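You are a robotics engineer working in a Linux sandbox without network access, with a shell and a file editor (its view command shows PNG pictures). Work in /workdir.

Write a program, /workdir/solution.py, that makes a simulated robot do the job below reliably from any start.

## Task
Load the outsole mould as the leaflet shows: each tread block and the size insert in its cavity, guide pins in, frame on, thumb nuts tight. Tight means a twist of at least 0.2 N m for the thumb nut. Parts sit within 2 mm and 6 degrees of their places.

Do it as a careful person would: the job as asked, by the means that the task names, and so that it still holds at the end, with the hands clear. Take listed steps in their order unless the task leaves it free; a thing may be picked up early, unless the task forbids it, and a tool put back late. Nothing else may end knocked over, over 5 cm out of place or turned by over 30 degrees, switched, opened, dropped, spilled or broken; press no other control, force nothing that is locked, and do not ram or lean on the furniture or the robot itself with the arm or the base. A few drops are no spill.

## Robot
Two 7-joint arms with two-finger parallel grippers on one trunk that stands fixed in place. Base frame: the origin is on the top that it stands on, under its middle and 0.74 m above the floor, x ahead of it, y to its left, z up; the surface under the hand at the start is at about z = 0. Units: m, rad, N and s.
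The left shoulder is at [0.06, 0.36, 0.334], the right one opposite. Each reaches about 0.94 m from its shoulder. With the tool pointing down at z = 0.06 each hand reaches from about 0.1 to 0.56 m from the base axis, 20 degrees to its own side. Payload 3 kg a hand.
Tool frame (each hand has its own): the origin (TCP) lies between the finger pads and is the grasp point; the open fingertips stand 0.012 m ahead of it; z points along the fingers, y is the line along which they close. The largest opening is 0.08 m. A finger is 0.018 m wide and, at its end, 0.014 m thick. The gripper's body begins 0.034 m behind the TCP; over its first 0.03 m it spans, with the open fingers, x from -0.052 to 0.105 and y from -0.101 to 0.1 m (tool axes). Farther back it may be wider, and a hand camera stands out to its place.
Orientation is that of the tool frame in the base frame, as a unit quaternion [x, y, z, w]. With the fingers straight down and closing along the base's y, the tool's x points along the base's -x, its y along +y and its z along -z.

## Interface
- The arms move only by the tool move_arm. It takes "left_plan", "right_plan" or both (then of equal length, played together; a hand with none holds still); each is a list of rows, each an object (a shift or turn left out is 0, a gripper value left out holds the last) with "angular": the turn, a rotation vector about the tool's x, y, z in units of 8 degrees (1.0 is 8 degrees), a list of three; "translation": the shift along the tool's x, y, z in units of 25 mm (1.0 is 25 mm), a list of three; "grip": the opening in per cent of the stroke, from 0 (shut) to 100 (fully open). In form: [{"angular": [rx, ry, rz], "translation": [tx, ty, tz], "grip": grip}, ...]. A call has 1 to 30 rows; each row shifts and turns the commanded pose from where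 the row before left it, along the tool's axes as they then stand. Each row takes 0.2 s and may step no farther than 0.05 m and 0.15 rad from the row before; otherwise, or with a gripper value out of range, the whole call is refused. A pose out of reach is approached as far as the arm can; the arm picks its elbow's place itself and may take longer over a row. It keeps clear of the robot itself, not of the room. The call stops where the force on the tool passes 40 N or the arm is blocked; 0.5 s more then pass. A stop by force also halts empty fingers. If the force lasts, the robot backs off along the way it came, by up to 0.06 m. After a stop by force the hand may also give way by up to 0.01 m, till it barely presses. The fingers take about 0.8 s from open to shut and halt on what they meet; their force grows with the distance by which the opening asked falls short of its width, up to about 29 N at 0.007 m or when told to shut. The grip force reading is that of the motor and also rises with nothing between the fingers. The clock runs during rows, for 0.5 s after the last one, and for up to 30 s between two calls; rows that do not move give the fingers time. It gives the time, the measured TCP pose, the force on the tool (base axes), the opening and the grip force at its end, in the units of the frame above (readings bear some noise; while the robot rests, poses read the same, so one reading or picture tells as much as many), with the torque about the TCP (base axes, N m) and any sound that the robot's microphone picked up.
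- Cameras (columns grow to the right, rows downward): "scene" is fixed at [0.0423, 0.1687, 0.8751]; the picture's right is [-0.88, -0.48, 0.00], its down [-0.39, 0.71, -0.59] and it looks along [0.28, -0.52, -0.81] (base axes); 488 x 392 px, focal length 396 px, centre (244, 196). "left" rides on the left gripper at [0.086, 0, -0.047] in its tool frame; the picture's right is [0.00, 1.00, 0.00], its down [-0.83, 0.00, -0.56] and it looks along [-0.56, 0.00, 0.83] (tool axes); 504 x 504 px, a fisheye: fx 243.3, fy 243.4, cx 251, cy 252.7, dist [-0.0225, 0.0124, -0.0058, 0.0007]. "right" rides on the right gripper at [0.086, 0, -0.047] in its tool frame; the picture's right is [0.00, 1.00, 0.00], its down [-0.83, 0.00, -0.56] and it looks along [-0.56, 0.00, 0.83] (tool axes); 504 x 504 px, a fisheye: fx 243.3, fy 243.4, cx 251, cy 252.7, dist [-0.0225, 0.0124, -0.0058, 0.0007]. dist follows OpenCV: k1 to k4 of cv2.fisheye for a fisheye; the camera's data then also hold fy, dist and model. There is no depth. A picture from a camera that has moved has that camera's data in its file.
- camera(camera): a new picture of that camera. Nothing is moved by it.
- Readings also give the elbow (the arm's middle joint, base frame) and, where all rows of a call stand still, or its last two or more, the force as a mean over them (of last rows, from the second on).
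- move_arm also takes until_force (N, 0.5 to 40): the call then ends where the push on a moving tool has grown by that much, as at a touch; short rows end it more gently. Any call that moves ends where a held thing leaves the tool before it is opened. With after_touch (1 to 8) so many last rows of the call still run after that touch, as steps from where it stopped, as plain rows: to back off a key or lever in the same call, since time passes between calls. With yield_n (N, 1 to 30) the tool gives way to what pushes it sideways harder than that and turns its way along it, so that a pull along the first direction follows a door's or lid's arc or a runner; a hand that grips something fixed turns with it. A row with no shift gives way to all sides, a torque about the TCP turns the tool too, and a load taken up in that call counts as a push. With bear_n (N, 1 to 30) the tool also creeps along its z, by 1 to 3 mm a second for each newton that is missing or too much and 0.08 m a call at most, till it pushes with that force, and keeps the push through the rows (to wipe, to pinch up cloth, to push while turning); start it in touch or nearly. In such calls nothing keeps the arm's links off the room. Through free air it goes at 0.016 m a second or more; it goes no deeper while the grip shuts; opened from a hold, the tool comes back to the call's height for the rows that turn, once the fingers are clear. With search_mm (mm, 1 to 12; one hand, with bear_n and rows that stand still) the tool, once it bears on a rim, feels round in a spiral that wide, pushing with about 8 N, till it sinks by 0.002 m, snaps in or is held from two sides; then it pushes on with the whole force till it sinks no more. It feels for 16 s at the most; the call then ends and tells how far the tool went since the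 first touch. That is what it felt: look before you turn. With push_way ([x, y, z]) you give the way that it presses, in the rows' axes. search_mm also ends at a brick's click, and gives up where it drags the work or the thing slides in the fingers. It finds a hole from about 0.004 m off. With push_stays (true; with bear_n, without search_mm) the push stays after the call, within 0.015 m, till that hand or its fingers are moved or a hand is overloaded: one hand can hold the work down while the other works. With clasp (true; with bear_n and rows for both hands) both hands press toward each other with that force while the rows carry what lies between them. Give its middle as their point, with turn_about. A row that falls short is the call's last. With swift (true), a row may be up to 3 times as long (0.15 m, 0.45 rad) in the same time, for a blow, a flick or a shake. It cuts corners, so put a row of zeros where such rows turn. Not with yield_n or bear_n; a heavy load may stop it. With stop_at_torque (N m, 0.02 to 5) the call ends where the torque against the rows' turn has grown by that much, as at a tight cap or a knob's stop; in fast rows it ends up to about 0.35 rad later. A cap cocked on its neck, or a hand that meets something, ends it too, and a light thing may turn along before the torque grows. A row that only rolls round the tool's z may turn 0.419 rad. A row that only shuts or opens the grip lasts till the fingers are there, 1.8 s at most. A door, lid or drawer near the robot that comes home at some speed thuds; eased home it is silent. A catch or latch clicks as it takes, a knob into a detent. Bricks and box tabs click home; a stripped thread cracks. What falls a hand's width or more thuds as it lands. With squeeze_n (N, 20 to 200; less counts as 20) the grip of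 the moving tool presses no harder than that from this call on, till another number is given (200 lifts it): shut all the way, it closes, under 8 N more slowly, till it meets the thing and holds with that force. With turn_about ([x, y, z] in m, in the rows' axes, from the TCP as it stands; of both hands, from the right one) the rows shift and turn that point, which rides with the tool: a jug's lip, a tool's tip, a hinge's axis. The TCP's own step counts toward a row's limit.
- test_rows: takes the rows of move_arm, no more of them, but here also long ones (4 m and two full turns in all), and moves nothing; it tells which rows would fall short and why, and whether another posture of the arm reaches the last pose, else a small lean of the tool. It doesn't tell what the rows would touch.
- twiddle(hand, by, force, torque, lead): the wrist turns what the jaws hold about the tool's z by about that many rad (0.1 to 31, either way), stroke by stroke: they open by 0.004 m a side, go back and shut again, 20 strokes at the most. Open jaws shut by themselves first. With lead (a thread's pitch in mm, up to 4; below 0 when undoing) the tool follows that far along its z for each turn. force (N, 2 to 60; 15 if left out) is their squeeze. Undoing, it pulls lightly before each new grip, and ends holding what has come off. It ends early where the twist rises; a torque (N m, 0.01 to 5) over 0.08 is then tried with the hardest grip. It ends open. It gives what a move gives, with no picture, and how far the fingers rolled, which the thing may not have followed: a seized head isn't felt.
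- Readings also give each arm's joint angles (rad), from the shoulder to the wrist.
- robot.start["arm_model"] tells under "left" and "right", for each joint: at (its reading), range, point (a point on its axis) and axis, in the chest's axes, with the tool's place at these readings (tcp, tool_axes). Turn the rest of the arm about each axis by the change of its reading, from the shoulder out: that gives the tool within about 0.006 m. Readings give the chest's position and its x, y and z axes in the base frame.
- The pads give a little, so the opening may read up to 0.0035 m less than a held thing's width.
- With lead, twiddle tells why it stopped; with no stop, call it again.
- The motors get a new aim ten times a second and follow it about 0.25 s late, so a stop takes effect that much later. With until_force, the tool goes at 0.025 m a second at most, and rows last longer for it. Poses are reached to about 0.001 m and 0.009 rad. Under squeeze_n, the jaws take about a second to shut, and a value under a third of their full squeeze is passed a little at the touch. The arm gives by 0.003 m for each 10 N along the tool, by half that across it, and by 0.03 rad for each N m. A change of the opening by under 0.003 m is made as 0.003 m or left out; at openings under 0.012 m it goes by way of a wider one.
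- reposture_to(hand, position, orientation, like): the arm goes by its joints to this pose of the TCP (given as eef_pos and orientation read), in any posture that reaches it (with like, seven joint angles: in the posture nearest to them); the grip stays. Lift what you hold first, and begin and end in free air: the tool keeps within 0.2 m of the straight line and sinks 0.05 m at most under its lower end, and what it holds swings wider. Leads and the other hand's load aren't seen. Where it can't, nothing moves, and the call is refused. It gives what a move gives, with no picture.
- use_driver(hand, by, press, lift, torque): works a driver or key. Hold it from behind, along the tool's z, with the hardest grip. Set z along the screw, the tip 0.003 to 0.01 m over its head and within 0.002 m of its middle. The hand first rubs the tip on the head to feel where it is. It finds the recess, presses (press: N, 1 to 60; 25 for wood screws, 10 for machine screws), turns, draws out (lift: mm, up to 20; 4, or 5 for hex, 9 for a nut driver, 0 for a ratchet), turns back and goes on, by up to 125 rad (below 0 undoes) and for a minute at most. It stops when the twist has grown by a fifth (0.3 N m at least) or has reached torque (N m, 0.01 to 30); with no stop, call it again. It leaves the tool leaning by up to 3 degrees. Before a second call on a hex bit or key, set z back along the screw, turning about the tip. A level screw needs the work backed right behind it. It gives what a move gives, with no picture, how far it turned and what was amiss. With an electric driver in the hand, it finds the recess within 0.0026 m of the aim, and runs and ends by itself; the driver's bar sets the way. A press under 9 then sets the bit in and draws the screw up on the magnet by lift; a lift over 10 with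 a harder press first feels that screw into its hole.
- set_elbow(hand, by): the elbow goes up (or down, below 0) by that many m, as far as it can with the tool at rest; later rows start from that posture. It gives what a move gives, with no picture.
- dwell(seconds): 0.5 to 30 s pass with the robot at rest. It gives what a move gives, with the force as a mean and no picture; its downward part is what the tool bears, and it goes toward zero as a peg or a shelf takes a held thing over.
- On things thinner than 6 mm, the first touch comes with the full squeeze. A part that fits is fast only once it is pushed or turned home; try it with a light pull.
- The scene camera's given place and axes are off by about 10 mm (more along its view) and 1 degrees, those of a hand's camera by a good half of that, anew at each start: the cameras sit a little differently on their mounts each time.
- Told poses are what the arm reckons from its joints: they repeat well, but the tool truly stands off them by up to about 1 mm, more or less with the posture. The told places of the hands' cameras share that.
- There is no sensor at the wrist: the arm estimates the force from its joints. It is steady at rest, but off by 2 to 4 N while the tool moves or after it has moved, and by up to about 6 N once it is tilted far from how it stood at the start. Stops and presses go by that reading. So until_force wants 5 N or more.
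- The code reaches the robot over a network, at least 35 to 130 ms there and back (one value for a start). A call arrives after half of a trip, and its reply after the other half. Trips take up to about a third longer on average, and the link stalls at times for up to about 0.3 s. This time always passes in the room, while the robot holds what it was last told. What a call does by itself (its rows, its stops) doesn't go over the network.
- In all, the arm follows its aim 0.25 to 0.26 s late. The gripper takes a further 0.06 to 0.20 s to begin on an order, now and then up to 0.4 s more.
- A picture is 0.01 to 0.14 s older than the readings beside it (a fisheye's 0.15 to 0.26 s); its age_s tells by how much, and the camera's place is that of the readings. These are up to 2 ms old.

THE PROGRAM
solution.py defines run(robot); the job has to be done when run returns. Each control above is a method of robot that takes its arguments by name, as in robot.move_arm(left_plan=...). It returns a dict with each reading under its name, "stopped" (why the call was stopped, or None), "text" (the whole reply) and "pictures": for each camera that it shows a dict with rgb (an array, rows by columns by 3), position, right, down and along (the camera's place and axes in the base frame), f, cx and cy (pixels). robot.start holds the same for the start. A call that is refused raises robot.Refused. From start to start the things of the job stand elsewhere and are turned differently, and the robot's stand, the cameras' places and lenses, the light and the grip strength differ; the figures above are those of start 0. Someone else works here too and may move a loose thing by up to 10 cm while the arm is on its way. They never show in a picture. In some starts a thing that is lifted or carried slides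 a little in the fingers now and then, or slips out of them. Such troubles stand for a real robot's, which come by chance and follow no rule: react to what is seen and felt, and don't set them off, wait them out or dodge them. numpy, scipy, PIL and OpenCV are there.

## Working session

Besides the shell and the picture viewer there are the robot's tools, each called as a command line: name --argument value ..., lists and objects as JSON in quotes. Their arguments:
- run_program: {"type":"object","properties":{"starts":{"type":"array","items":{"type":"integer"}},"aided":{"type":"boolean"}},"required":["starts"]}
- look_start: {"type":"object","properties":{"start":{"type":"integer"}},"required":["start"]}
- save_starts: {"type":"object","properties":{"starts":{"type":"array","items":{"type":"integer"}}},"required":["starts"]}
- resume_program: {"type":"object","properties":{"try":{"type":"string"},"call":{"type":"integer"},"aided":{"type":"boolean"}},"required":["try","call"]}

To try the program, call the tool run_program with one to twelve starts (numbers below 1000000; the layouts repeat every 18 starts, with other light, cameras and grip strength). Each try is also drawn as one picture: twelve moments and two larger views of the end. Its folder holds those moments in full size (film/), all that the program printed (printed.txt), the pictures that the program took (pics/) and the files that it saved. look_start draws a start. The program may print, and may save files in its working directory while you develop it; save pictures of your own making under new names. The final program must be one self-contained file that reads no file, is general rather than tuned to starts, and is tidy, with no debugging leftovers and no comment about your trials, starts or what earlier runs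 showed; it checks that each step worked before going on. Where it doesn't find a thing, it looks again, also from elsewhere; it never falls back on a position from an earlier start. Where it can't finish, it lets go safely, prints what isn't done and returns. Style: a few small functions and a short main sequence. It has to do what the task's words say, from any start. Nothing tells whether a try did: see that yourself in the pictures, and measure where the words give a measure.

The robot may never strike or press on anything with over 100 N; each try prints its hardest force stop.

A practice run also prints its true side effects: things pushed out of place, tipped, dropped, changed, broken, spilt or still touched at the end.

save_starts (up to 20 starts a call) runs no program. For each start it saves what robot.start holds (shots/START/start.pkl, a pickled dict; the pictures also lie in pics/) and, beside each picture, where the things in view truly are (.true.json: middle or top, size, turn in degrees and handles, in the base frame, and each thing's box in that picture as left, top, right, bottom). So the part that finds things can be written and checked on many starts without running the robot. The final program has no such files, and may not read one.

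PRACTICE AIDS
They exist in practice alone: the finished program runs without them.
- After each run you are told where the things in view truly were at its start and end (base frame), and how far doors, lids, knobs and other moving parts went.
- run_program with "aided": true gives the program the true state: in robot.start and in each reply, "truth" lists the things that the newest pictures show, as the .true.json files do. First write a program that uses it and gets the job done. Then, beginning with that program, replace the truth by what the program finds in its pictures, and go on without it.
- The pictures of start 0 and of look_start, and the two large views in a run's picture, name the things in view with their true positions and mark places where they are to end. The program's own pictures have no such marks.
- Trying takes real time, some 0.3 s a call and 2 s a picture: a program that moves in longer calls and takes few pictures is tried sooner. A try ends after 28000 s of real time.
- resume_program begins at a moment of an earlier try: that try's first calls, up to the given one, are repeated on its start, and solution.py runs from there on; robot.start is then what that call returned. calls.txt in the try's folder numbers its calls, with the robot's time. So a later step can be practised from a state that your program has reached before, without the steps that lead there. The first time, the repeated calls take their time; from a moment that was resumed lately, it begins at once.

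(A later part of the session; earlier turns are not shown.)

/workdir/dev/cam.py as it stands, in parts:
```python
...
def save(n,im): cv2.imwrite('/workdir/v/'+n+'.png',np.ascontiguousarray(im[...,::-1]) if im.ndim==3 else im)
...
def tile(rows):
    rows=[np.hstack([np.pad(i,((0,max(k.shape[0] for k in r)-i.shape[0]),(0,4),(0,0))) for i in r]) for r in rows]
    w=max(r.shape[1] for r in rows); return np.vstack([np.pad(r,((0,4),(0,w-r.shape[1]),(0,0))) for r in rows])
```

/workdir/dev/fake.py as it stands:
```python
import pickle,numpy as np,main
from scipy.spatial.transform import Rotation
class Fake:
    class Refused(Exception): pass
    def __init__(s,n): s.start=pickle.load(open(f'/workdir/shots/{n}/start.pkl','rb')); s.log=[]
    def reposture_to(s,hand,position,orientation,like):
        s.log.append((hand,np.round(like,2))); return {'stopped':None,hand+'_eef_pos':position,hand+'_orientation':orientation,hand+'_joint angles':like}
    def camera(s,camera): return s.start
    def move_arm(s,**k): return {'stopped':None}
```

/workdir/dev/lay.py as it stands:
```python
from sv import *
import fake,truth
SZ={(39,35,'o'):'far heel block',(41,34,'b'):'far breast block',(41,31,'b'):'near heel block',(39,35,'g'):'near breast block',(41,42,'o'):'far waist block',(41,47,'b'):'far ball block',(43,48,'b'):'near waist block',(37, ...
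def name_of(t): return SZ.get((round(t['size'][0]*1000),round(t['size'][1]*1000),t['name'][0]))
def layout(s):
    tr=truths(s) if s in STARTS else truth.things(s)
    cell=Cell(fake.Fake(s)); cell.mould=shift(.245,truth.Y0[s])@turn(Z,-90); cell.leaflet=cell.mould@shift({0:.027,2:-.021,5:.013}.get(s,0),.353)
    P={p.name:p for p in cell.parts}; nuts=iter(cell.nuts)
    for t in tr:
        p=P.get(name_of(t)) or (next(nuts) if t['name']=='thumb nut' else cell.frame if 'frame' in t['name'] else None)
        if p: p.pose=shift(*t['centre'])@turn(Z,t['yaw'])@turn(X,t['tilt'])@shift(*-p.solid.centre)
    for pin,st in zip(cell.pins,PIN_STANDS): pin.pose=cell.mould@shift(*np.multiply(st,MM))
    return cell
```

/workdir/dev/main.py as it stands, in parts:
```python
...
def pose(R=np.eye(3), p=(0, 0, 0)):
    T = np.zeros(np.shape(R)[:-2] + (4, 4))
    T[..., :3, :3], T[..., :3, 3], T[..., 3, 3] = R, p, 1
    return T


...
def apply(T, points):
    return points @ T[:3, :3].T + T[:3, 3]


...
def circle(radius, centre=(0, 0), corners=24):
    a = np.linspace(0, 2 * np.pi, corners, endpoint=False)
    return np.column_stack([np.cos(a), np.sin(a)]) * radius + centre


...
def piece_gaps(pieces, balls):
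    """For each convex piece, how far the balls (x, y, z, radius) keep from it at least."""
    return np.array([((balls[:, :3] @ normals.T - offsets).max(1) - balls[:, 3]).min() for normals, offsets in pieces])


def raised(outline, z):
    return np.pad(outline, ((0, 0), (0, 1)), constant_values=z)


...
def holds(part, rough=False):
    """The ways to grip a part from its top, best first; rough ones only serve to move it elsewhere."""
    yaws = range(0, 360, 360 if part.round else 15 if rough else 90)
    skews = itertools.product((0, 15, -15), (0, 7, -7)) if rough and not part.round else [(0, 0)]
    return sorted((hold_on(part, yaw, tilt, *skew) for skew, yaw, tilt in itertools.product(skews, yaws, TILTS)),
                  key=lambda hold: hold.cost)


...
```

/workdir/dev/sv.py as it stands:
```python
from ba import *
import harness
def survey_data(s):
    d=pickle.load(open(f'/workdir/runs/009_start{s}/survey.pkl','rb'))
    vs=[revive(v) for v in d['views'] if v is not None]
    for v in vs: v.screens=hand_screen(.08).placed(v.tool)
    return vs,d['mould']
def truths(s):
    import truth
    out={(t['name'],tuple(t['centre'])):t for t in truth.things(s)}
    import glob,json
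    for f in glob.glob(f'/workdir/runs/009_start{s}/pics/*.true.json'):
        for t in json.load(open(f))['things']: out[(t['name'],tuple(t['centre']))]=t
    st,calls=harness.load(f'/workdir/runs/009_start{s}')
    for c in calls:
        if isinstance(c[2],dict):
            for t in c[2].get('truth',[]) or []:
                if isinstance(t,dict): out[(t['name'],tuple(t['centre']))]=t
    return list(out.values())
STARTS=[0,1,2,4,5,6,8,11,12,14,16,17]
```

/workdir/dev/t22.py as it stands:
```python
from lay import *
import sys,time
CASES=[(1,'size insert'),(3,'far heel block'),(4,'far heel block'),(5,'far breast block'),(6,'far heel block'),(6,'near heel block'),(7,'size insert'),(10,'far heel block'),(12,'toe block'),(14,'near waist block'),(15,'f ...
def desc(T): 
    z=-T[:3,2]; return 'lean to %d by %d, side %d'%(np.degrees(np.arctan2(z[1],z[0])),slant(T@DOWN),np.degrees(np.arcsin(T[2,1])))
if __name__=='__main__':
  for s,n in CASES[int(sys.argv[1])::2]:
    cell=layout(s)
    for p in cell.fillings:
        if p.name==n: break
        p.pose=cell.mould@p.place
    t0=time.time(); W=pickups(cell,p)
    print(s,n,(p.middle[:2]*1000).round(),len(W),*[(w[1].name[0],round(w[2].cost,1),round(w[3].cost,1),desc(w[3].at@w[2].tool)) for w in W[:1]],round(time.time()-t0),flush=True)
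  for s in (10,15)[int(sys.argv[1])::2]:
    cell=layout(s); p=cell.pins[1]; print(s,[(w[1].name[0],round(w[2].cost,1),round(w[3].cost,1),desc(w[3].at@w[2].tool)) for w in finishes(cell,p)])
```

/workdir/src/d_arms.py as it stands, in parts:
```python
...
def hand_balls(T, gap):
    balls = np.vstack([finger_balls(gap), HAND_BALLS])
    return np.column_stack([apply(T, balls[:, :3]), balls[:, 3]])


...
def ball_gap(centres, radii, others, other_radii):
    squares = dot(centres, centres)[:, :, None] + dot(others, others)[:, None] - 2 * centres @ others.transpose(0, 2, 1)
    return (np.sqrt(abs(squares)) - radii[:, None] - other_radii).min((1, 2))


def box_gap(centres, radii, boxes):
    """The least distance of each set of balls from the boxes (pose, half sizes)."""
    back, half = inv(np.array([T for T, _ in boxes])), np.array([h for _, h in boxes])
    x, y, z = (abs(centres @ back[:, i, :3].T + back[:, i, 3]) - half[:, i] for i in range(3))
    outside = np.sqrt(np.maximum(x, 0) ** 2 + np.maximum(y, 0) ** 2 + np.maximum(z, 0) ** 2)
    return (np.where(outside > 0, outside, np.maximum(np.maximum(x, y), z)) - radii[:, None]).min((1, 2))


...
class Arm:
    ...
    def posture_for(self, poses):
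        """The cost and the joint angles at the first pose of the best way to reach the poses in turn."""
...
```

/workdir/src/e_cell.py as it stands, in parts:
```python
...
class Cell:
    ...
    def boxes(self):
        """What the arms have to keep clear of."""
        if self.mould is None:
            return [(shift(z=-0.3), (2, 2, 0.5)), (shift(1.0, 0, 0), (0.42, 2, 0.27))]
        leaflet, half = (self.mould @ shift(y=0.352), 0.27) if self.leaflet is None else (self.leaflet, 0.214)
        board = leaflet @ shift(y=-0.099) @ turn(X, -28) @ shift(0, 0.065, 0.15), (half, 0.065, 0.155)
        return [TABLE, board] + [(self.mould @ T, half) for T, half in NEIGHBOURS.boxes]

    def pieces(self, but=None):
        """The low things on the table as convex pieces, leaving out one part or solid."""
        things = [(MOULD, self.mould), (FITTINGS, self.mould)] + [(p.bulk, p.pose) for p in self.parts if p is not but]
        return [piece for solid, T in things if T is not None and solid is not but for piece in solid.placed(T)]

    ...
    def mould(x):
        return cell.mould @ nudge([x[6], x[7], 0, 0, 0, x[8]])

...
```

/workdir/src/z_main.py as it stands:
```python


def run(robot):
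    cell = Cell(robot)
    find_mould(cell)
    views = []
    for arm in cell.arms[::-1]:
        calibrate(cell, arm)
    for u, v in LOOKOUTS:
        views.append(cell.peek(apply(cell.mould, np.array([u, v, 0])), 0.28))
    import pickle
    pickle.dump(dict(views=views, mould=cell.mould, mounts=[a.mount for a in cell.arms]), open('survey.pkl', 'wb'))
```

```bash
cd /workdir/dev; rm -f ../v/a.png; cat > plot.py <<'E'
from lay import *
def topview(cell,c,half=.2,res=.001,hands=()):
    n=int(2*half/res); im=np.full((n,n,3),235,np.uint8)
    px=lambda P:np.column_stack([n/2-(P[:,1]-c[1])/res,n/2-(P[:,0]-c[0])/res]).round().astype(np.int32)
    def poly(P,col): cv2.polylines(im,[cv2.convexHull(px(P))],True,col,1)
    for T,h in cell.boxes()[1:]+MAST: poly(apply(T,np.array(list(itertools.product((-1,1),repeat=3)))*h),(0,0,200))
    for b in cell.feet: cv2.circle(im,tuple(px(b[None])[0]),int(b[3]/res),(200,0,0))
    for s,T in [(MOULD,cell.mould),(FITTINGS,cell.mould)]:
        for B,h in s.boxes: poly(apply(T@B,np.array(list(itertools.product((-1,1),repeat=3)))*h),(0,0,0))
    for p in cell.parts:
        if p.pose is not None: poly(apply(p.pose,p.solid.corners),(0,120,0)); poly(apply(p.pose,raised(p.handle,.015)),(0,160,0))
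    for T,g in hands:
        for b in hand_balls(T,g): cv2.circle(im,tuple(px(b[None])[0]),int(b[3]/res),(255,0,255))
    return im
E
cat > t23.py <<'E'
from plot import *
from t22 import desc
ims=[]
for s,n in [(4,'far heel block'),(3,'far heel block'),(15,'far front block')]:
    cell=layout(s)
    for p in cell.fillings:
        if p.name==n: break
        p.pose=cell.mould@p.place
    out=[]
    for h in holds(p,True):
        T=p.pose@h.tool; b=hand_balls(T,h.width+SPREAD); c,r=b[None,:,:3],b[:,3]
        g=[box_gap(c,r,cell.boxes()+MAST)[0]-.002,ball_gap(c,r,cell.feet[None,:,:3],cell.feet[:,3])[0]-.034]
        if min(g)>-.012: out.append((min(g+[piece_gaps(cell.pieces(p),b).min()]),g,T,h))
    out.sort(key=lambda o:-o[0])
    for o in out[:4]: print(s,round(o[0]*1000,1),np.array(o[1])*1000,desc(o[2]),[a.posture_for([o[2]])[0] for a in cell.arms])
    ims.append(topview(cell,p.middle,hands=[(out[0][2],.02)]))
save('a',tile([ims]))
E
python t23.py
```

```text
4 -1.1 [-1.06 21.92] lean to -21 by 19, side 14 [inf, inf]
4 -1.8 [-1.83  1.04] lean to 17 by 15, side 14 [inf, inf]
4 -2.3 [-2.33  6.89] lean to 17 by 15, side 14 [inf, inf]
4 -3.0 [ 2.69 -3.02] lean to -11 by 15, side -14 [inf, inf]
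3 0.2 [  0.22 324.65] lean to -148 by 26, side -14 [inf, inf]
3 -0.5 [  2.96 341.5 ] lean to -117 by 49, side -14 [inf, np.float64(1.2970309480597386)]
3 -0.5 [  8.01 336.6 ] lean to -117 by 49, side -14 [inf, np.float64(0.6794789256286673)]
3 -0.9 [ -0.45 319.75] lean to -131 by 47, side 0 [inf, inf]
15 4.3 [7.34 4.25] lean to -74 by 26, side -14 [inf, np.float64(2.2560301432029677)]
15 3.3 [7.46 3.29] lean to -39 by 26, side 14 [inf, inf]
15 3.2 [3.2  5.42] lean to -43 by 49, side -14 [inf, inf]
15 2.1 [7.33 2.1 ] lean to -24 by 26, side 14 [inf, np.float64(3.172183179077394)]
```

View /workdir/v/a.png

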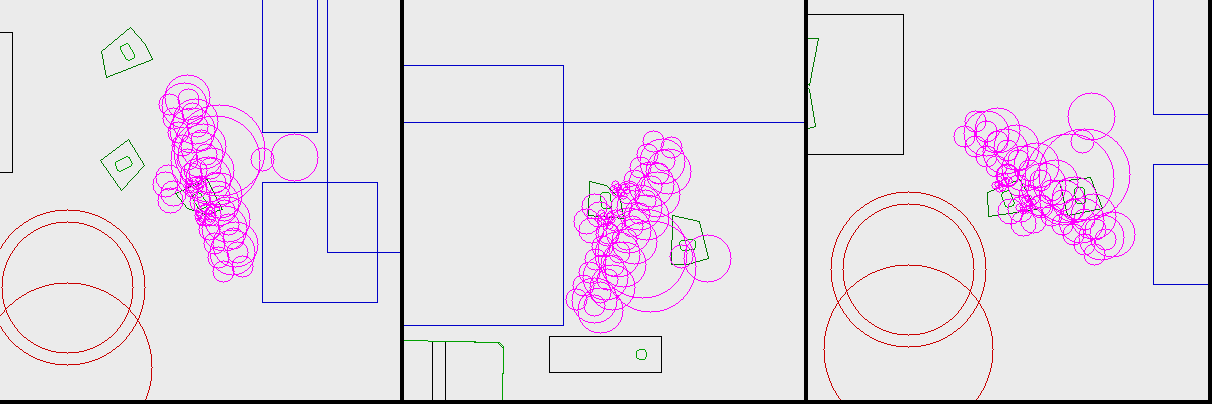

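```bash
cd /workdir && wc -l src/*.py && cat build.sh
```

```text
  174 src/a_geometry.py
   90 src/b_parts.py
  188 src/c_vision.py
  308 src/d_arms.py
  152 src/e_cell.py
   93 src/f_search.py
  148 src/g_handling.py
   12 src/z_main.py
 1165 total
#!/bin/bash
# build.sh [main-file]: dev build (src + recording harness);  build.sh final: the self-contained file
cd /workdir
if [ "$1" = final ]; then cat src/[a-y]_*.py src/z_main.py | grep -v '#DBG' > solution.py; exit; fi
cat src/[a-y]_*.py ${1:-src/z_main.py} > dev/main.py
cat > solution.py <<'S'
import sys
sys.path.insert(0,'/workdir/dev')
from harness import run
S
```

```bash
cd /workdir && cat src/a_geometry.py src/b_parts.py
```

```text
"""Load the outsole mould: size insert and tread blocks, guide pins, frame, thumb nuts."""
import copy
import itertools
from typing import NamedTuple

import cv2
import numpy as np
from scipy.ndimage import binary_fill_holes
from scipy.optimize import least_squares
from scipy.sparse.csgraph import dijkstra
from scipy.spatial.transform import Rotation

MM = 0.001
X, Y, Z = np.eye(3)


class Trouble(Exception):
    """A step did not work out."""


# ---------------------------------------------------------------- geometry

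def dot(a, b):
    return (a * b).sum(-1)


def unit(v):
    return v / (np.linalg.norm(v, axis=-1, keepdims=True) + 1e-12)


def spin(axis, angle):
    return Rotation.from_rotvec(np.multiply.outer(angle, axis)).as_matrix()


def pose(R=np.eye(3), p=(0, 0, 0)):
    T = np.zeros(np.shape(R)[:-2] + (4, 4))
    T[..., :3, :3], T[..., :3, 3], T[..., 3, 3] = R, p, 1
    return T


def shift(x=0.0, y=0.0, z=0.0):
    return pose(p=(x, y, z))


def turn(axis, degrees):
    return pose(spin(axis, np.radians(degrees)))


def nudge(six):
    """The pose for a shift and a rotation vector."""
    return pose(Rotation.from_rotvec(six[3:]).as_matrix(), six[:3])


def as_six(T):
    return np.append(T[:3, 3], Rotation.from_matrix(T[:3, :3]).as_rotvec())


def inv(T):
    return np.linalg.inv(T)


def apply(T, points):
    return points @ T[:3, :3].T + T[:3, 3]


def rotated(R, v):
    return (R @ v[..., None])[..., 0]


def apart(A, B):
    """Distance (m) and angle (degrees) between two poses."""
    six = as_six(inv(A) @ B)
    return np.linalg.norm(six[:3]), np.degrees(np.linalg.norm(six[3:]))


def heading(T):
    return np.degrees(np.arctan2(T[1, 0], T[0, 0]))


def slant(T):
    return np.degrees(np.arccos(np.clip(T[2, 2], -1, 1)))


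def circle(radius, centre=(0, 0), corners=24):
    a = np.linspace(0, 2 * np.pi, corners, endpoint=False)
    return np.column_stack([np.cos(a), np.sin(a)]) * radius + centre


def oblong(length, width, centre=(0, 0), bevel=0.0):
    x, y = length / 2, width / 2
    half = [(x, bevel - y), (x, y - bevel), (x - bevel, y), (bevel - x, y)] if bevel else [(x, -y), (x, y)]
    return np.vstack([half, np.negative(half)]) + centre


def side_normals(outline):
    side = unit(np.roll(outline, -1, 0) - outline)
    return np.column_stack([side[:, 1], -side[:, 0]])


def inset(outline, by):
    after = side_normals(outline)
    before = np.roll(after, 1, 0)
    return outline - by * (before + after) / (1 + dot(before, after))[:, None]


def crosses(pieces, starts, ends):
    """Which of the segments pass through one of the convex pieces (outward normals and their offsets)."""
    hit = np.zeros(len(starts), bool)
    for normals, offsets in pieces:
        rate = (ends - starts) @ normals.T + 1e-12
        at = (offsets - starts @ normals.T) / rate
        hit |= np.where(rate < 0, at, 0).max(1).clip(0) < np.where(rate > 0, at, 1).min(1).clip(None, 1)
    return hit


def piece_gaps(pieces, balls):
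    """For each convex piece, how far the balls (x, y, z, radius) keep from it at least."""
    return np.array([((balls[:, :3] @ normals.T - offsets).max(1) - balls[:, 3]).min() for normals, offsets in pieces])


def raised(outline, z):
    return np.pad(outline, ((0, 0), (0, 1)), constant_values=z)


def layers(outline, low, high, foot=(0, 0), crown=(0, 0)):
    """The rings of an upright convex piece, with chamfers (width, height) at its foot and crown."""
    profile = [(foot[0], low), (0, low + foot[1]), (0, high - crown[1]), (crown[0], high)]
    return np.array([raised(inset(outline, by), z) for by, z in dict.fromkeys(profile)])


class Solid:
    """Convex pieces (stacks of rings) and rims (outline, height, facing), in mm, with points along their edges."""

    def __init__(self, stacks, rims=(), spacing=1.5):
        self.pieces, self.boxes, edges = [], [], []
        for rings in stacks:
            onward = np.roll(rings, -1, 1)
            sides = unit(np.cross((onward - rings)[:-1], np.diff(rings, axis=0)))
            faces = np.concatenate([[0 * rings[0] - Z], sides, [0 * rings[0] + Z]])
            edges += zip(*(a.reshape(-1, 3) for a in (rings, onward, faces[:-1], faces[1:])))
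            edges += zip(*(a.reshape(-1, 3) for a in (rings[:-1], rings[1:], sides, np.roll(sides, 1, 1))))
            low, high = rings.min((0, 1)) * MM, rings.max((0, 1)) * MM
            self.pieces.append((np.vstack([*sides, Z, -Z]), np.append(dot(sides, rings[:-1]) * MM, [high[2], -low[2]])))
            self.boxes.append((shift(*(low + high) / 2), (high - low) / 2))
        for outline, z, facing in rims:
            ring = raised(outline, z)
            edges += [(a, b, facing * Z, facing * Z) for a, b in zip(ring, np.roll(ring, -1, 0))]
        samples = []
        for a, b, face, other in edges:
            count = max(1, int(np.linalg.norm(b - a) / spacing) - 1)
            samples += [((a + (b - a) * (i + 1) / (count + 1)) * MM, unit(b - a), face, other) for i in range(count)]
        self.points, self.ways, self.face, self.other = np.array(samples).transpose(1, 0, 2)
        self.bend = dot(self.face, self.other)
        self.corners = np.vstack([rings.reshape(-1, 3) for rings in stacks]) * MM
        self.centre = (self.corners.min(0) + self.corners.max(0)) / 2

    def placed(self, T):
        """The convex pieces at a pose."""
        return [(normals @ T[:3, :3].T, offsets + normals @ T[:3, :3].T @ T[:3, 3]) for normals, offsets in self.pieces]

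    def lowest(self, T):
        return apply(T, self.corners)[:, 2].min()

    def edges(self, eye):
        """Points on the edges that show from an eye point, and how plainly (outline 1, crease less)."""
        sight = unit(eye - self.points)
        front, back = dot(self.face, sight) > 0, dot(self.other, sight) > 0
        rim, crease = front & (self.bend > 0.9999), front & back & (self.bend < 0.75)
        keep = np.flatnonzero((front != back) | crease | rim)
        points, sight = self.points[keep], sight[keep]
        hidden = crosses(self.pieces, points + sight * 0.4 * MM + 1e-5 * (self.face + self.other)[keep], points + sight)
        backed = crosses(self.pieces, points - sight * 0.4 * MM + 1e-5 * (self.face + self.other)[keep], points - sight)
        weight = np.where(rim[keep] | ~(backed | crease[keep]), 1.0, 0.2)
        return points[~hidden], self.ways[keep][~hidden], weight[~hidden]


# ---------------------------------------------------------------- the parts and the workplace
# The mould's frame lies on the table under its middle: x runs from heel to toe, y away from the robot.

CAVITIES = {  # in the leaflet's order: step, colour, outline (mm)
    "size insert": (2, "brass", [(-41.4, -20.4), (-18.6, -20.4), (-18.7, 8.2), (-24.9, 14.3), (-41.4, 14.4)]),
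    "far heel block": (2, "orange", [(-93.3, -2.4), (-87.8, 33.3), (-107.5, 31.5), (-122.7, 19.1), (-128.0, 1.3)]),
    "far breast block": (2, "black", [(-90.2, -2.1), (-55.2, 4.3), (-48.0, 28.7), (-84.8, 33.3)]),
    "near heel block": (2, "black", [(-122.7, -20.1), (-107.5, -32.5), (-86.0, -34.3), (-93.3, -5.4), (-128.0, -1.7)]),
    "near breast block": (2, "grey", [(-82.8, -34.5), (-49.8, -33.5), (-55.3, 1.2), (-90.2, -5.2)]),
    "far waist block": (3, "orange", [(-4.8, -3.1), (32.2, 7.0), (24.9, 40.0), (-10.3, 28.9)]),
    "far ball block": (3, "black", [(35.3, 7.1), (61.8, -2.0), (70.2, 46.5), (45.3, 46.5), (27.7, 40.9)]),
    "near waist block": (3, "black", [(-12.1, -37.8), (25.7, -45.2), (32.2, 3.9), (-4.7, -6.2)]),
    "near ball block": (3, "grey", [(28.7, -45.7), (45.0, -47.5), (67.4, -42.8), (61.7, -5.1), (35.3, 4.0)]),
    "far front block": (4, "grey", [(64.9, -2.1), (99.6, 4.2), (96.6, 39.8), (73.2, 46.1)]),
    "near front block": (4, "black", [(70.3, -41.9), (102.4, -30.0), (99.8, 1.2), (64.7, -5.3)]),
    "toe block": (4, "orange", [(105.3, -28.1), (120.8, -16.0), (128.4, 4.2), (122.7, 23.0), (99.8, 38.0)]),
}
PLATE_TOP = 20 * MM
PIN_HOLES, STUDS = [(-130, 51), (135, -50)], [(-5, 56), (-45, -56)]
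PLATE = oblong(310, 140, bevel=4)
OPENING = np.array([
    (-131, 0.1), (-124.8, -21.5), (-108.2, -35), (-85.2, -36.4), (-47.5, -35.9), (-13.3, -40.1), (46.1, -49.7),
    (68.8, -45.1), (104.3, -32), (122.8, -17.7), (130.9, 4.5), (124.8, 24.7), (98.8, 41.7), (72.3, 48.9), (45.2, 49.1),
    (-12, 31), (-46.4, 31), (-86.2, 36), (-108.5, 33.9), (-124.8, 20.7)])
MOULD = Solid([layers(PLATE, 0, 20)], [(np.array(c[2]), 20, 1) for c in CAVITIES.values()]
              + [(circle(5.4, hole, 16), 20, 1) for hole in PIN_HOLES], spacing=3)
FRAME = Solid([layers(oblong(310, 140, bevel=6), 0, 8)], [(OPENING, 8, 1)]
              + [(circle(radius, hole, 16), 8, 1) for radius, holes in ((5.65, PIN_HOLES), (5.05, STUDS)) for hole in holes],
              spacing=3)

FRAME_BULK = Solid([layers(np.array([b, a, (a[0], side), (b[0], side)]), 0, 8)
                    for a, b in zip(OPENING, np.roll(OPENING, -1, 0)) for side in [70 * np.sign(a[0] - b[0])]]
                   + [layers(oblong(25, 140, (x, 0)), 0, 8) for x in (-142.5, 142.5)], spacing=1000)
PIN_STANDS = [(-292, 223, 4), (292, 223, 4)]
FITTINGS = Solid([layers(circle(4.5, stud, 8), 20, 37) for stud in STUDS]
                 + [layers(oblong(112, 36, (x, 223)), 0, 22) for x in (-256, 256)]
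                 + [layers(oblong(13, 140, (x, 166)), 0, 12) for x in (-90, 90)], spacing=1000)
LEAFLET = Solid([np.array([raised(oblong(420, 193), 0), raised(oblong(420, 4, (0, 50)), 265)])], spacing=5)
NEIGHBOURS = Solid([layers(np.array([(b, c), (b, d), (a, d), (a, c)]), -100, height) for a, b, c, d, height in (
    (405, 460, -30, 120, 165), (405, 520, -200, -80, 90), (470, 800, -150, 250, 140), (560, 1100, 240, 470, 270),
    (-440, -390, -80, 100, 72), (-470, -378, 135, 220, 50), (-800, -460, -100, 250, 110), (-1100, -520, 240, 470, 270),
    (-2000, 2000, 455, 1000, 2000))], spacing=1000)

DOWN = turn(Y, 180)
MAST = [(turn(Z, yaw), (0.047, 0.0195, 0.08)) for yaw in (0, 45, 90, 135)] + [
    (shift(-0.04, 0, 0.09), (0.105, 0.026, 0.012)), (shift(-0.008, 0, 0.1) @ turn(Y, -13) @ shift(z=0.45), (0.024, 0.02, 0.45))]
TABLE, CLUTTER = (shift(z=-0.5), (2, 2, 0.5)), (shift(z=-0.45), (2, 2, 0.5))
STROKE = 0.08
BODY_MARGIN, MAST_MARGIN = 0.036, 0.006
GAMMA, DARK, FAINT = 1.6, 0.02, 0.1


class Part:
    """A loose thing: its shape, its place in the mould and where it was last seen.

    It is gripped by the section `handle`, with the fingertips above the height `floor` (all in mm)."""

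    def __init__(self, name, colour, solid, place, handle, floor, bulk=None):
        self.name, self.colour, self.solid, self.bulk = name, colour, solid, bulk or solid
        self.place, self.handle, self.floor = shift(*np.multiply(place, MM)), handle * MM, floor * MM
        self.round = len(handle) > 12
        self.pose, self.done = None, False

    @property
    def middle(self):
        return apply(self.pose, self.solid.centre)


def cavity_part(name, colour, outline):
    middle = np.mean(outline, 0)
    body, lug = inset(outline - middle, 0.4), oblong(16, 10, bevel=2)
    if colour == "brass":
        return Part(name, colour, Solid([layers(body, 0, 16, (1, 2))]), (*middle, 14), body, 8)
    return Part(name, colour, Solid([layers(body, 0, 10, (2, 3.6)), layers(lug, 10, 20)]), (*middle, 14), lug, 11)


def guide_pin(name, hole):
    shaft = circle(5, corners=16)
    return Part(name, "steel", Solid([layers(shaft, 0, 45, (1.5, 3.5), (1.5, 3.5))]), (*hole, 5), shaft, 24)


def thumb_nut(name, stud):
    bore, disc = circle(4.3, corners=12), circle(13.5)
    solid = Solid([layers(circle(8), 0, 7), layers(disc, 7, 18)], [(bore, 18, 1), (bore, 0, -1)])
    return Part(name, "brass", solid, (*stud, 28), disc, 3)


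LOOKOUTS = [(-0.3, 0.26), (-0.26, -0.06), (0, -0.12), (0, 0.13), (0.25, -0.06), (0.3, 0.26)]
```

```bash
cd /workdir && cat src/c_vision.py
```

```text
# ---------------------------------------------------------------- pictures

class View:
    """One picture, the camera's pose and what stands between the camera and the scene."""

    def __init__(self, picture, mount=np.eye(4)):
        axes = np.column_stack([picture["right"], picture["down"], picture["along"]])
        self.told = pose(Rotation.from_matrix(axes).as_matrix(), picture["position"])
        self.pose = self.told @ mount
        self.screens = []
        self.rgb = picture["rgb"].astype(np.float32)
        self.light = (self.rgb / 255) ** GAMMA
        self.focal = np.array([picture["f"], picture.get("fy", picture["f"])])
        self.middle = np.array([picture["cx"], picture["cy"]])
        self.dist = picture.get("dist")
        tone = cv2.GaussianBlur(np.log(self.rgb + 12), (0, 0), 1.0)
        self.slope = np.stack(np.gradient(tone, axis=(1, 0)), -1)

    @property
    def eye(self):
        return self.pose[:3, 3]

    def project(self, points):
        c = (points - self.eye) @ self.pose[:3, :3]
        r = np.hypot(c[..., 0], c[..., 1]) + 1e-12
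        a = np.arctan2(r, c[..., 2])
        bent = np.tan(a.clip(0, 1.5)) if self.dist is None else a * np.polyval([*self.dist[::-1], 1], a.clip(0, 1.5) ** 2)
        return self.middle + self.focal * c[..., :2] * (bent / r)[..., None]

    def sample(self, image, pixels):
        pixels = pixels.astype(np.float32)
        return cv2.remap(image, pixels[..., 0], pixels[..., 1], cv2.INTER_CUBIC)

    def shows(self, points):
        """Which points lie in the picture with nothing known in front of them."""
        pixels = self.project(points)
        seen = ((pixels > 6) & (pixels < np.array(self.rgb.shape[1::-1]) - 7)).all(-1)
        if self.dist is not None:
            seen &= np.linalg.norm(pixels - self.middle, axis=-1) < 1.04 * self.focal[0]
        seen[seen] = ~crosses(self.screens, points[seen], self.eye)
        return seen

    def behind(self, pieces, point, radius):
        """The same view, knowing of those of the pieces that may hide something round a point."""
        view = copy.copy(self)
        sight = np.column_stack([np.linspace(point, self.eye, 20), np.linspace(radius, 0.01, 20)])
        view.screens = self.screens + list(itertools.compress(pieces, piece_gaps(pieces, sight) < 0))
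        return view

    def edges(self, solid, T):
        """The solid's visible edge points, their pixels, the edges' normals in the picture and their weights."""
        points, ways, weight = solid.edges(apply(inv(T), self.eye))
        seen = self.shows(apply(T, points))
        points, ways, weight = points[seen], ways[seen], weight[seen]
        pixels = self.project(apply(T, points))
        along = unit(self.project(apply(T, points + ways * 0.1 * MM)) - pixels)
        return points, pixels, along[:, ::-1] * [1, -1], weight

    def find_edges(self, pixels, normals, reach):
        """How far along each normal the plainest edge lies (px), and its contrast."""
        steps = np.arange(-reach - 1, reach + 1.01, 0.25)
        line = self.sample(self.light, pixels[:, None] + steps[:, None] * normals[:, None])
        change = np.linalg.norm(line[:, 4:] - line[:, :-4], axis=-1)
        contrast = (change / (np.linalg.norm(line[:, 4:] + line[:, :-4], axis=-1) / 2 + DARK))[:, 1:-1]
        before, at, after, steps = change[:, :-2], change[:, 1:-1], change[:, 2:], steps[3:-3]
        peak = (at >= before) & (at > after)
        best = np.arange(len(at)), (peak * np.sqrt(contrast) * np.exp(-0.5 * (steps / reach) ** 2)).argmax(1)
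        fine = 0.125 * (before - after)[best] / np.minimum((before - 2 * at + after)[best], -1e-9)
        return steps[best[1]] + fine.clip(-0.2, 0.2), (contrast * peak)[best]

    def meet(self, solid, T, lag, reach):
        """The solid's edge points, the picture's edges next to them, their normals, weights and sureness."""
        points, pixels, normals, weight = self.edges(solid, T)
        offset, contrast = self.find_edges(pixels + lag, normals, reach) if len(points) else np.zeros((2, 0))
        return points, pixels + lag + offset[:, None] * normals, normals, weight, (contrast / FAINT - 0.5).clip(0, 1)


def fit(solid, T, views, slack, reaches=(4, 2.5, 1.5), about=np.eye(4)):
    """Move a solid till its edges meet those in the views; slack (mm, degrees) is its freedom in the frame `about`.

    Several views may disagree by a pixel or so. Gives the pose and the share of the edges that were met."""
    slack = np.append(np.multiply(slack, np.repeat([MM, np.pi / 180], 3)), [0.4 * (len(views) > 1)] * 2 * len(views))
    free, x, share = np.flatnonzero(slack), np.zeros(len(slack)), 0.0

    def moved(x):
        return T @ about @ nudge(x[:6]) @ inv(about)

    def misses(x):
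        now = moved(x)
        return np.concatenate([dot(view.project(apply(now, points)) + lag - found, normals)
                               for view, lag, (points, found, normals, *_) in zip(views, x[6:].reshape(-1, 2), met)])

    for reach in reaches:
        met = [view.meet(solid, moved(x), lag, reach) for view, lag in zip(views, x[6:].reshape(-1, 2))]
        weights, sure = (np.concatenate([m[i] for m in met]) for i in (3, 4))
        if len(weights) < 12:
            return T, 0.0
        J = np.column_stack([(misses(x + 1e-6 * e) - misses(x)) / 1e-6 for e in np.eye(len(x))[free]])
        for _ in range(3):
            miss = misses(x)
            w = weights * sure / (1 + (miss / (0.25 * reach)) ** 2) ** 2
            H = J.T @ (J * w[:, None]) + np.diag(slack[free] ** -2.0)
            x[free] -= np.linalg.solve(H, J.T @ (w * miss) + x[free] / slack[free] ** 2)
        share = np.average(sure * np.exp(-0.5 * (misses(x) / 0.6) ** 2), weights=weights)
    return moved(x), share


def rectify(view, frame, half, cell_size):
    """The picture laid on the plane z = 0 of a frame (rows along y), which of it shows, and the plane's points."""
    xs, ys = (np.arange(-h, h + 1e-9, cell_size) for h in half)
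    grid = apply(frame, np.stack([*np.meshgrid(xs, ys), np.zeros((len(ys), len(xs)))], -1))
    return view.sample(view.rgb, view.project(grid)), view.shows(grid), grid


def patches(view, point, half):
    """The colours and middles of the part-sized patches round a point, on the level of that point."""
    size = 1.5 * MM
    flat, seen, grid = rectify(view, shift(*point), (half + 0.04, half + 0.04), size)
    red, green, blue = cv2.medianBlur(np.log(flat.clip(0) + 12), 5).transpose(2, 0, 1)
    darker = cv2.morphologyEx(red, cv2.MORPH_BLACKHAT, np.ones((35, 35)))
    warm, yellow = red - green, green - blue
    plain = (abs(warm) < 0.2) & (abs(yellow) < 0.25)
    masks = {"brass": (yellow > 0.42) & (abs(warm - 0.17) < 0.22), "orange": (yellow > 0.35) & (warm > 0.45),
             "black": plain & (darker > 0.85), "grey": plain & (darker > 0.22) & (darker < 0.9)}
    found = []
    for colour, mask in masks.items():
        mask = cv2.morphologyEx((mask & seen).astype(np.uint8), cv2.MORPH_CLOSE, np.ones((3, 3)))
        if colour == "brass":
            mask = binary_fill_holes(mask).astype(np.uint8)
        depth = cv2.GaussianBlur(cv2.distanceTransform(mask, cv2.DIST_L2, 5), (0, 0), 1.5) * size
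        peaks = (depth == cv2.dilate(depth, np.ones((15, 15)))) & (depth < 24 * MM)
        peaks &= depth > (5.5 if colour == "brass" else 8) * MM
        points, weights = grid[depth > 3 * MM], depth[depth > 3 * MM]
        for peak in grid[peaks]:
            for _ in range(3):
                near = np.linalg.norm(points - peak, axis=-1) < 0.024
                peak = np.average(points[near], 0, weights[near])
            if abs(peak - point).max() < half:
                found.append((colour, peak))
    return found


def trace(solid, T, views, shifts):
    """How well a solid's edges lie on those in the views after the best of the shifts, and its pose then."""
    scores, total = np.zeros(len(shifts)), 12.0
    for view in views:
        _, pixels, normals, weight = view.edges(solid, T)
        moved = (pixels + (view.project(T[:3, 3] + shifts) - view.project(T[:3, 3]))[:, None]).round().astype(int)
        slope = view.slope[moved[..., 1].clip(0, len(view.slope) - 1), moved[..., 0].clip(0, view.slope.shape[1] - 1)]
        across, along = (np.linalg.norm(dot(slope, n[:, None]), axis=-1) for n in (normals, normals[:, ::-1] * [1, -1]))
        scores += np.sqrt((across - along).clip(0)) @ weight
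        total += weight.sum()
    return scores.max() / total, shift(*shifts[scores.argmax()]) @ T


def settle(part, T, views, slack=(3, 3, 0.7, 0.5, 0.5, 6), **options):
    """Fit a part with its freedom given in level axes through its middle."""
    return fit(part.solid, T, views, slack, about=inv(T) @ shift(*apply(T, part.solid.centre)), **options)


def best_fits(guesses, views, slack):
    guesses = sorted(guesses, key=lambda guess: -guess[0])[:8]
    return sorted(((*settle(part, T, views, slack)[::-1], part) for _, T, part in guesses), key=lambda f: -f[0])


def recognise(parts, point, view):
    """The upright parts that best explain the patch at a point, best first: share of the edges met, pose, part."""
    shifts = np.array([(x, y, 0) for x in range(-6, 7, 2) for y in range(-6, 7, 2)]) * MM
    return best_fits([(*trace(part.solid, shift(*point - 10 * MM * Z) @ turn(Z, yaw), [view], shifts), part)
                      for part in parts for yaw in range(0, 360, 360 if part.round else 12)], [view], (3, 3, 0.7, 0.5, 0.5, 6))


def puzzle_out(parts, point, views):
    """Like recognise, for parts that lie anyhow with their middles near a point; needs views from several sides."""
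    shifts = np.array(list(itertools.product((-4, -2, 0, 2, 4), repeat=3))) * MM
    leans = [turn(Z, yaw) @ turn(Y, lean) for lean in range(0, 181, 18)
             for yaw in np.linspace(0, 360, int(20 * np.sin(np.radians(lean))) + 1, endpoint=False)]
    return best_fits([(*trace(part.solid, shift(*point) @ lean @ turn(Z, yaw) @ shift(*-part.solid.centre), views, shifts), part)
                      for part in parts for lean in leans for yaw in range(0, 360, 360 if part.round else 20)],
                     views, (3, 3, 3, 10, 10, 10))


def meeting_point(views, points):
    """Where the views' lines of sight through the points come nearest to each other."""
    across = [np.eye(3) - np.outer(way, way) for way in (unit(p - view.eye) for view, p in zip(views, points))]
    return np.linalg.solve(sum(across) + 0.002 * np.eye(3), sum(A @ p for A, p in zip(across, points)) + 0.002 * points[0])
```

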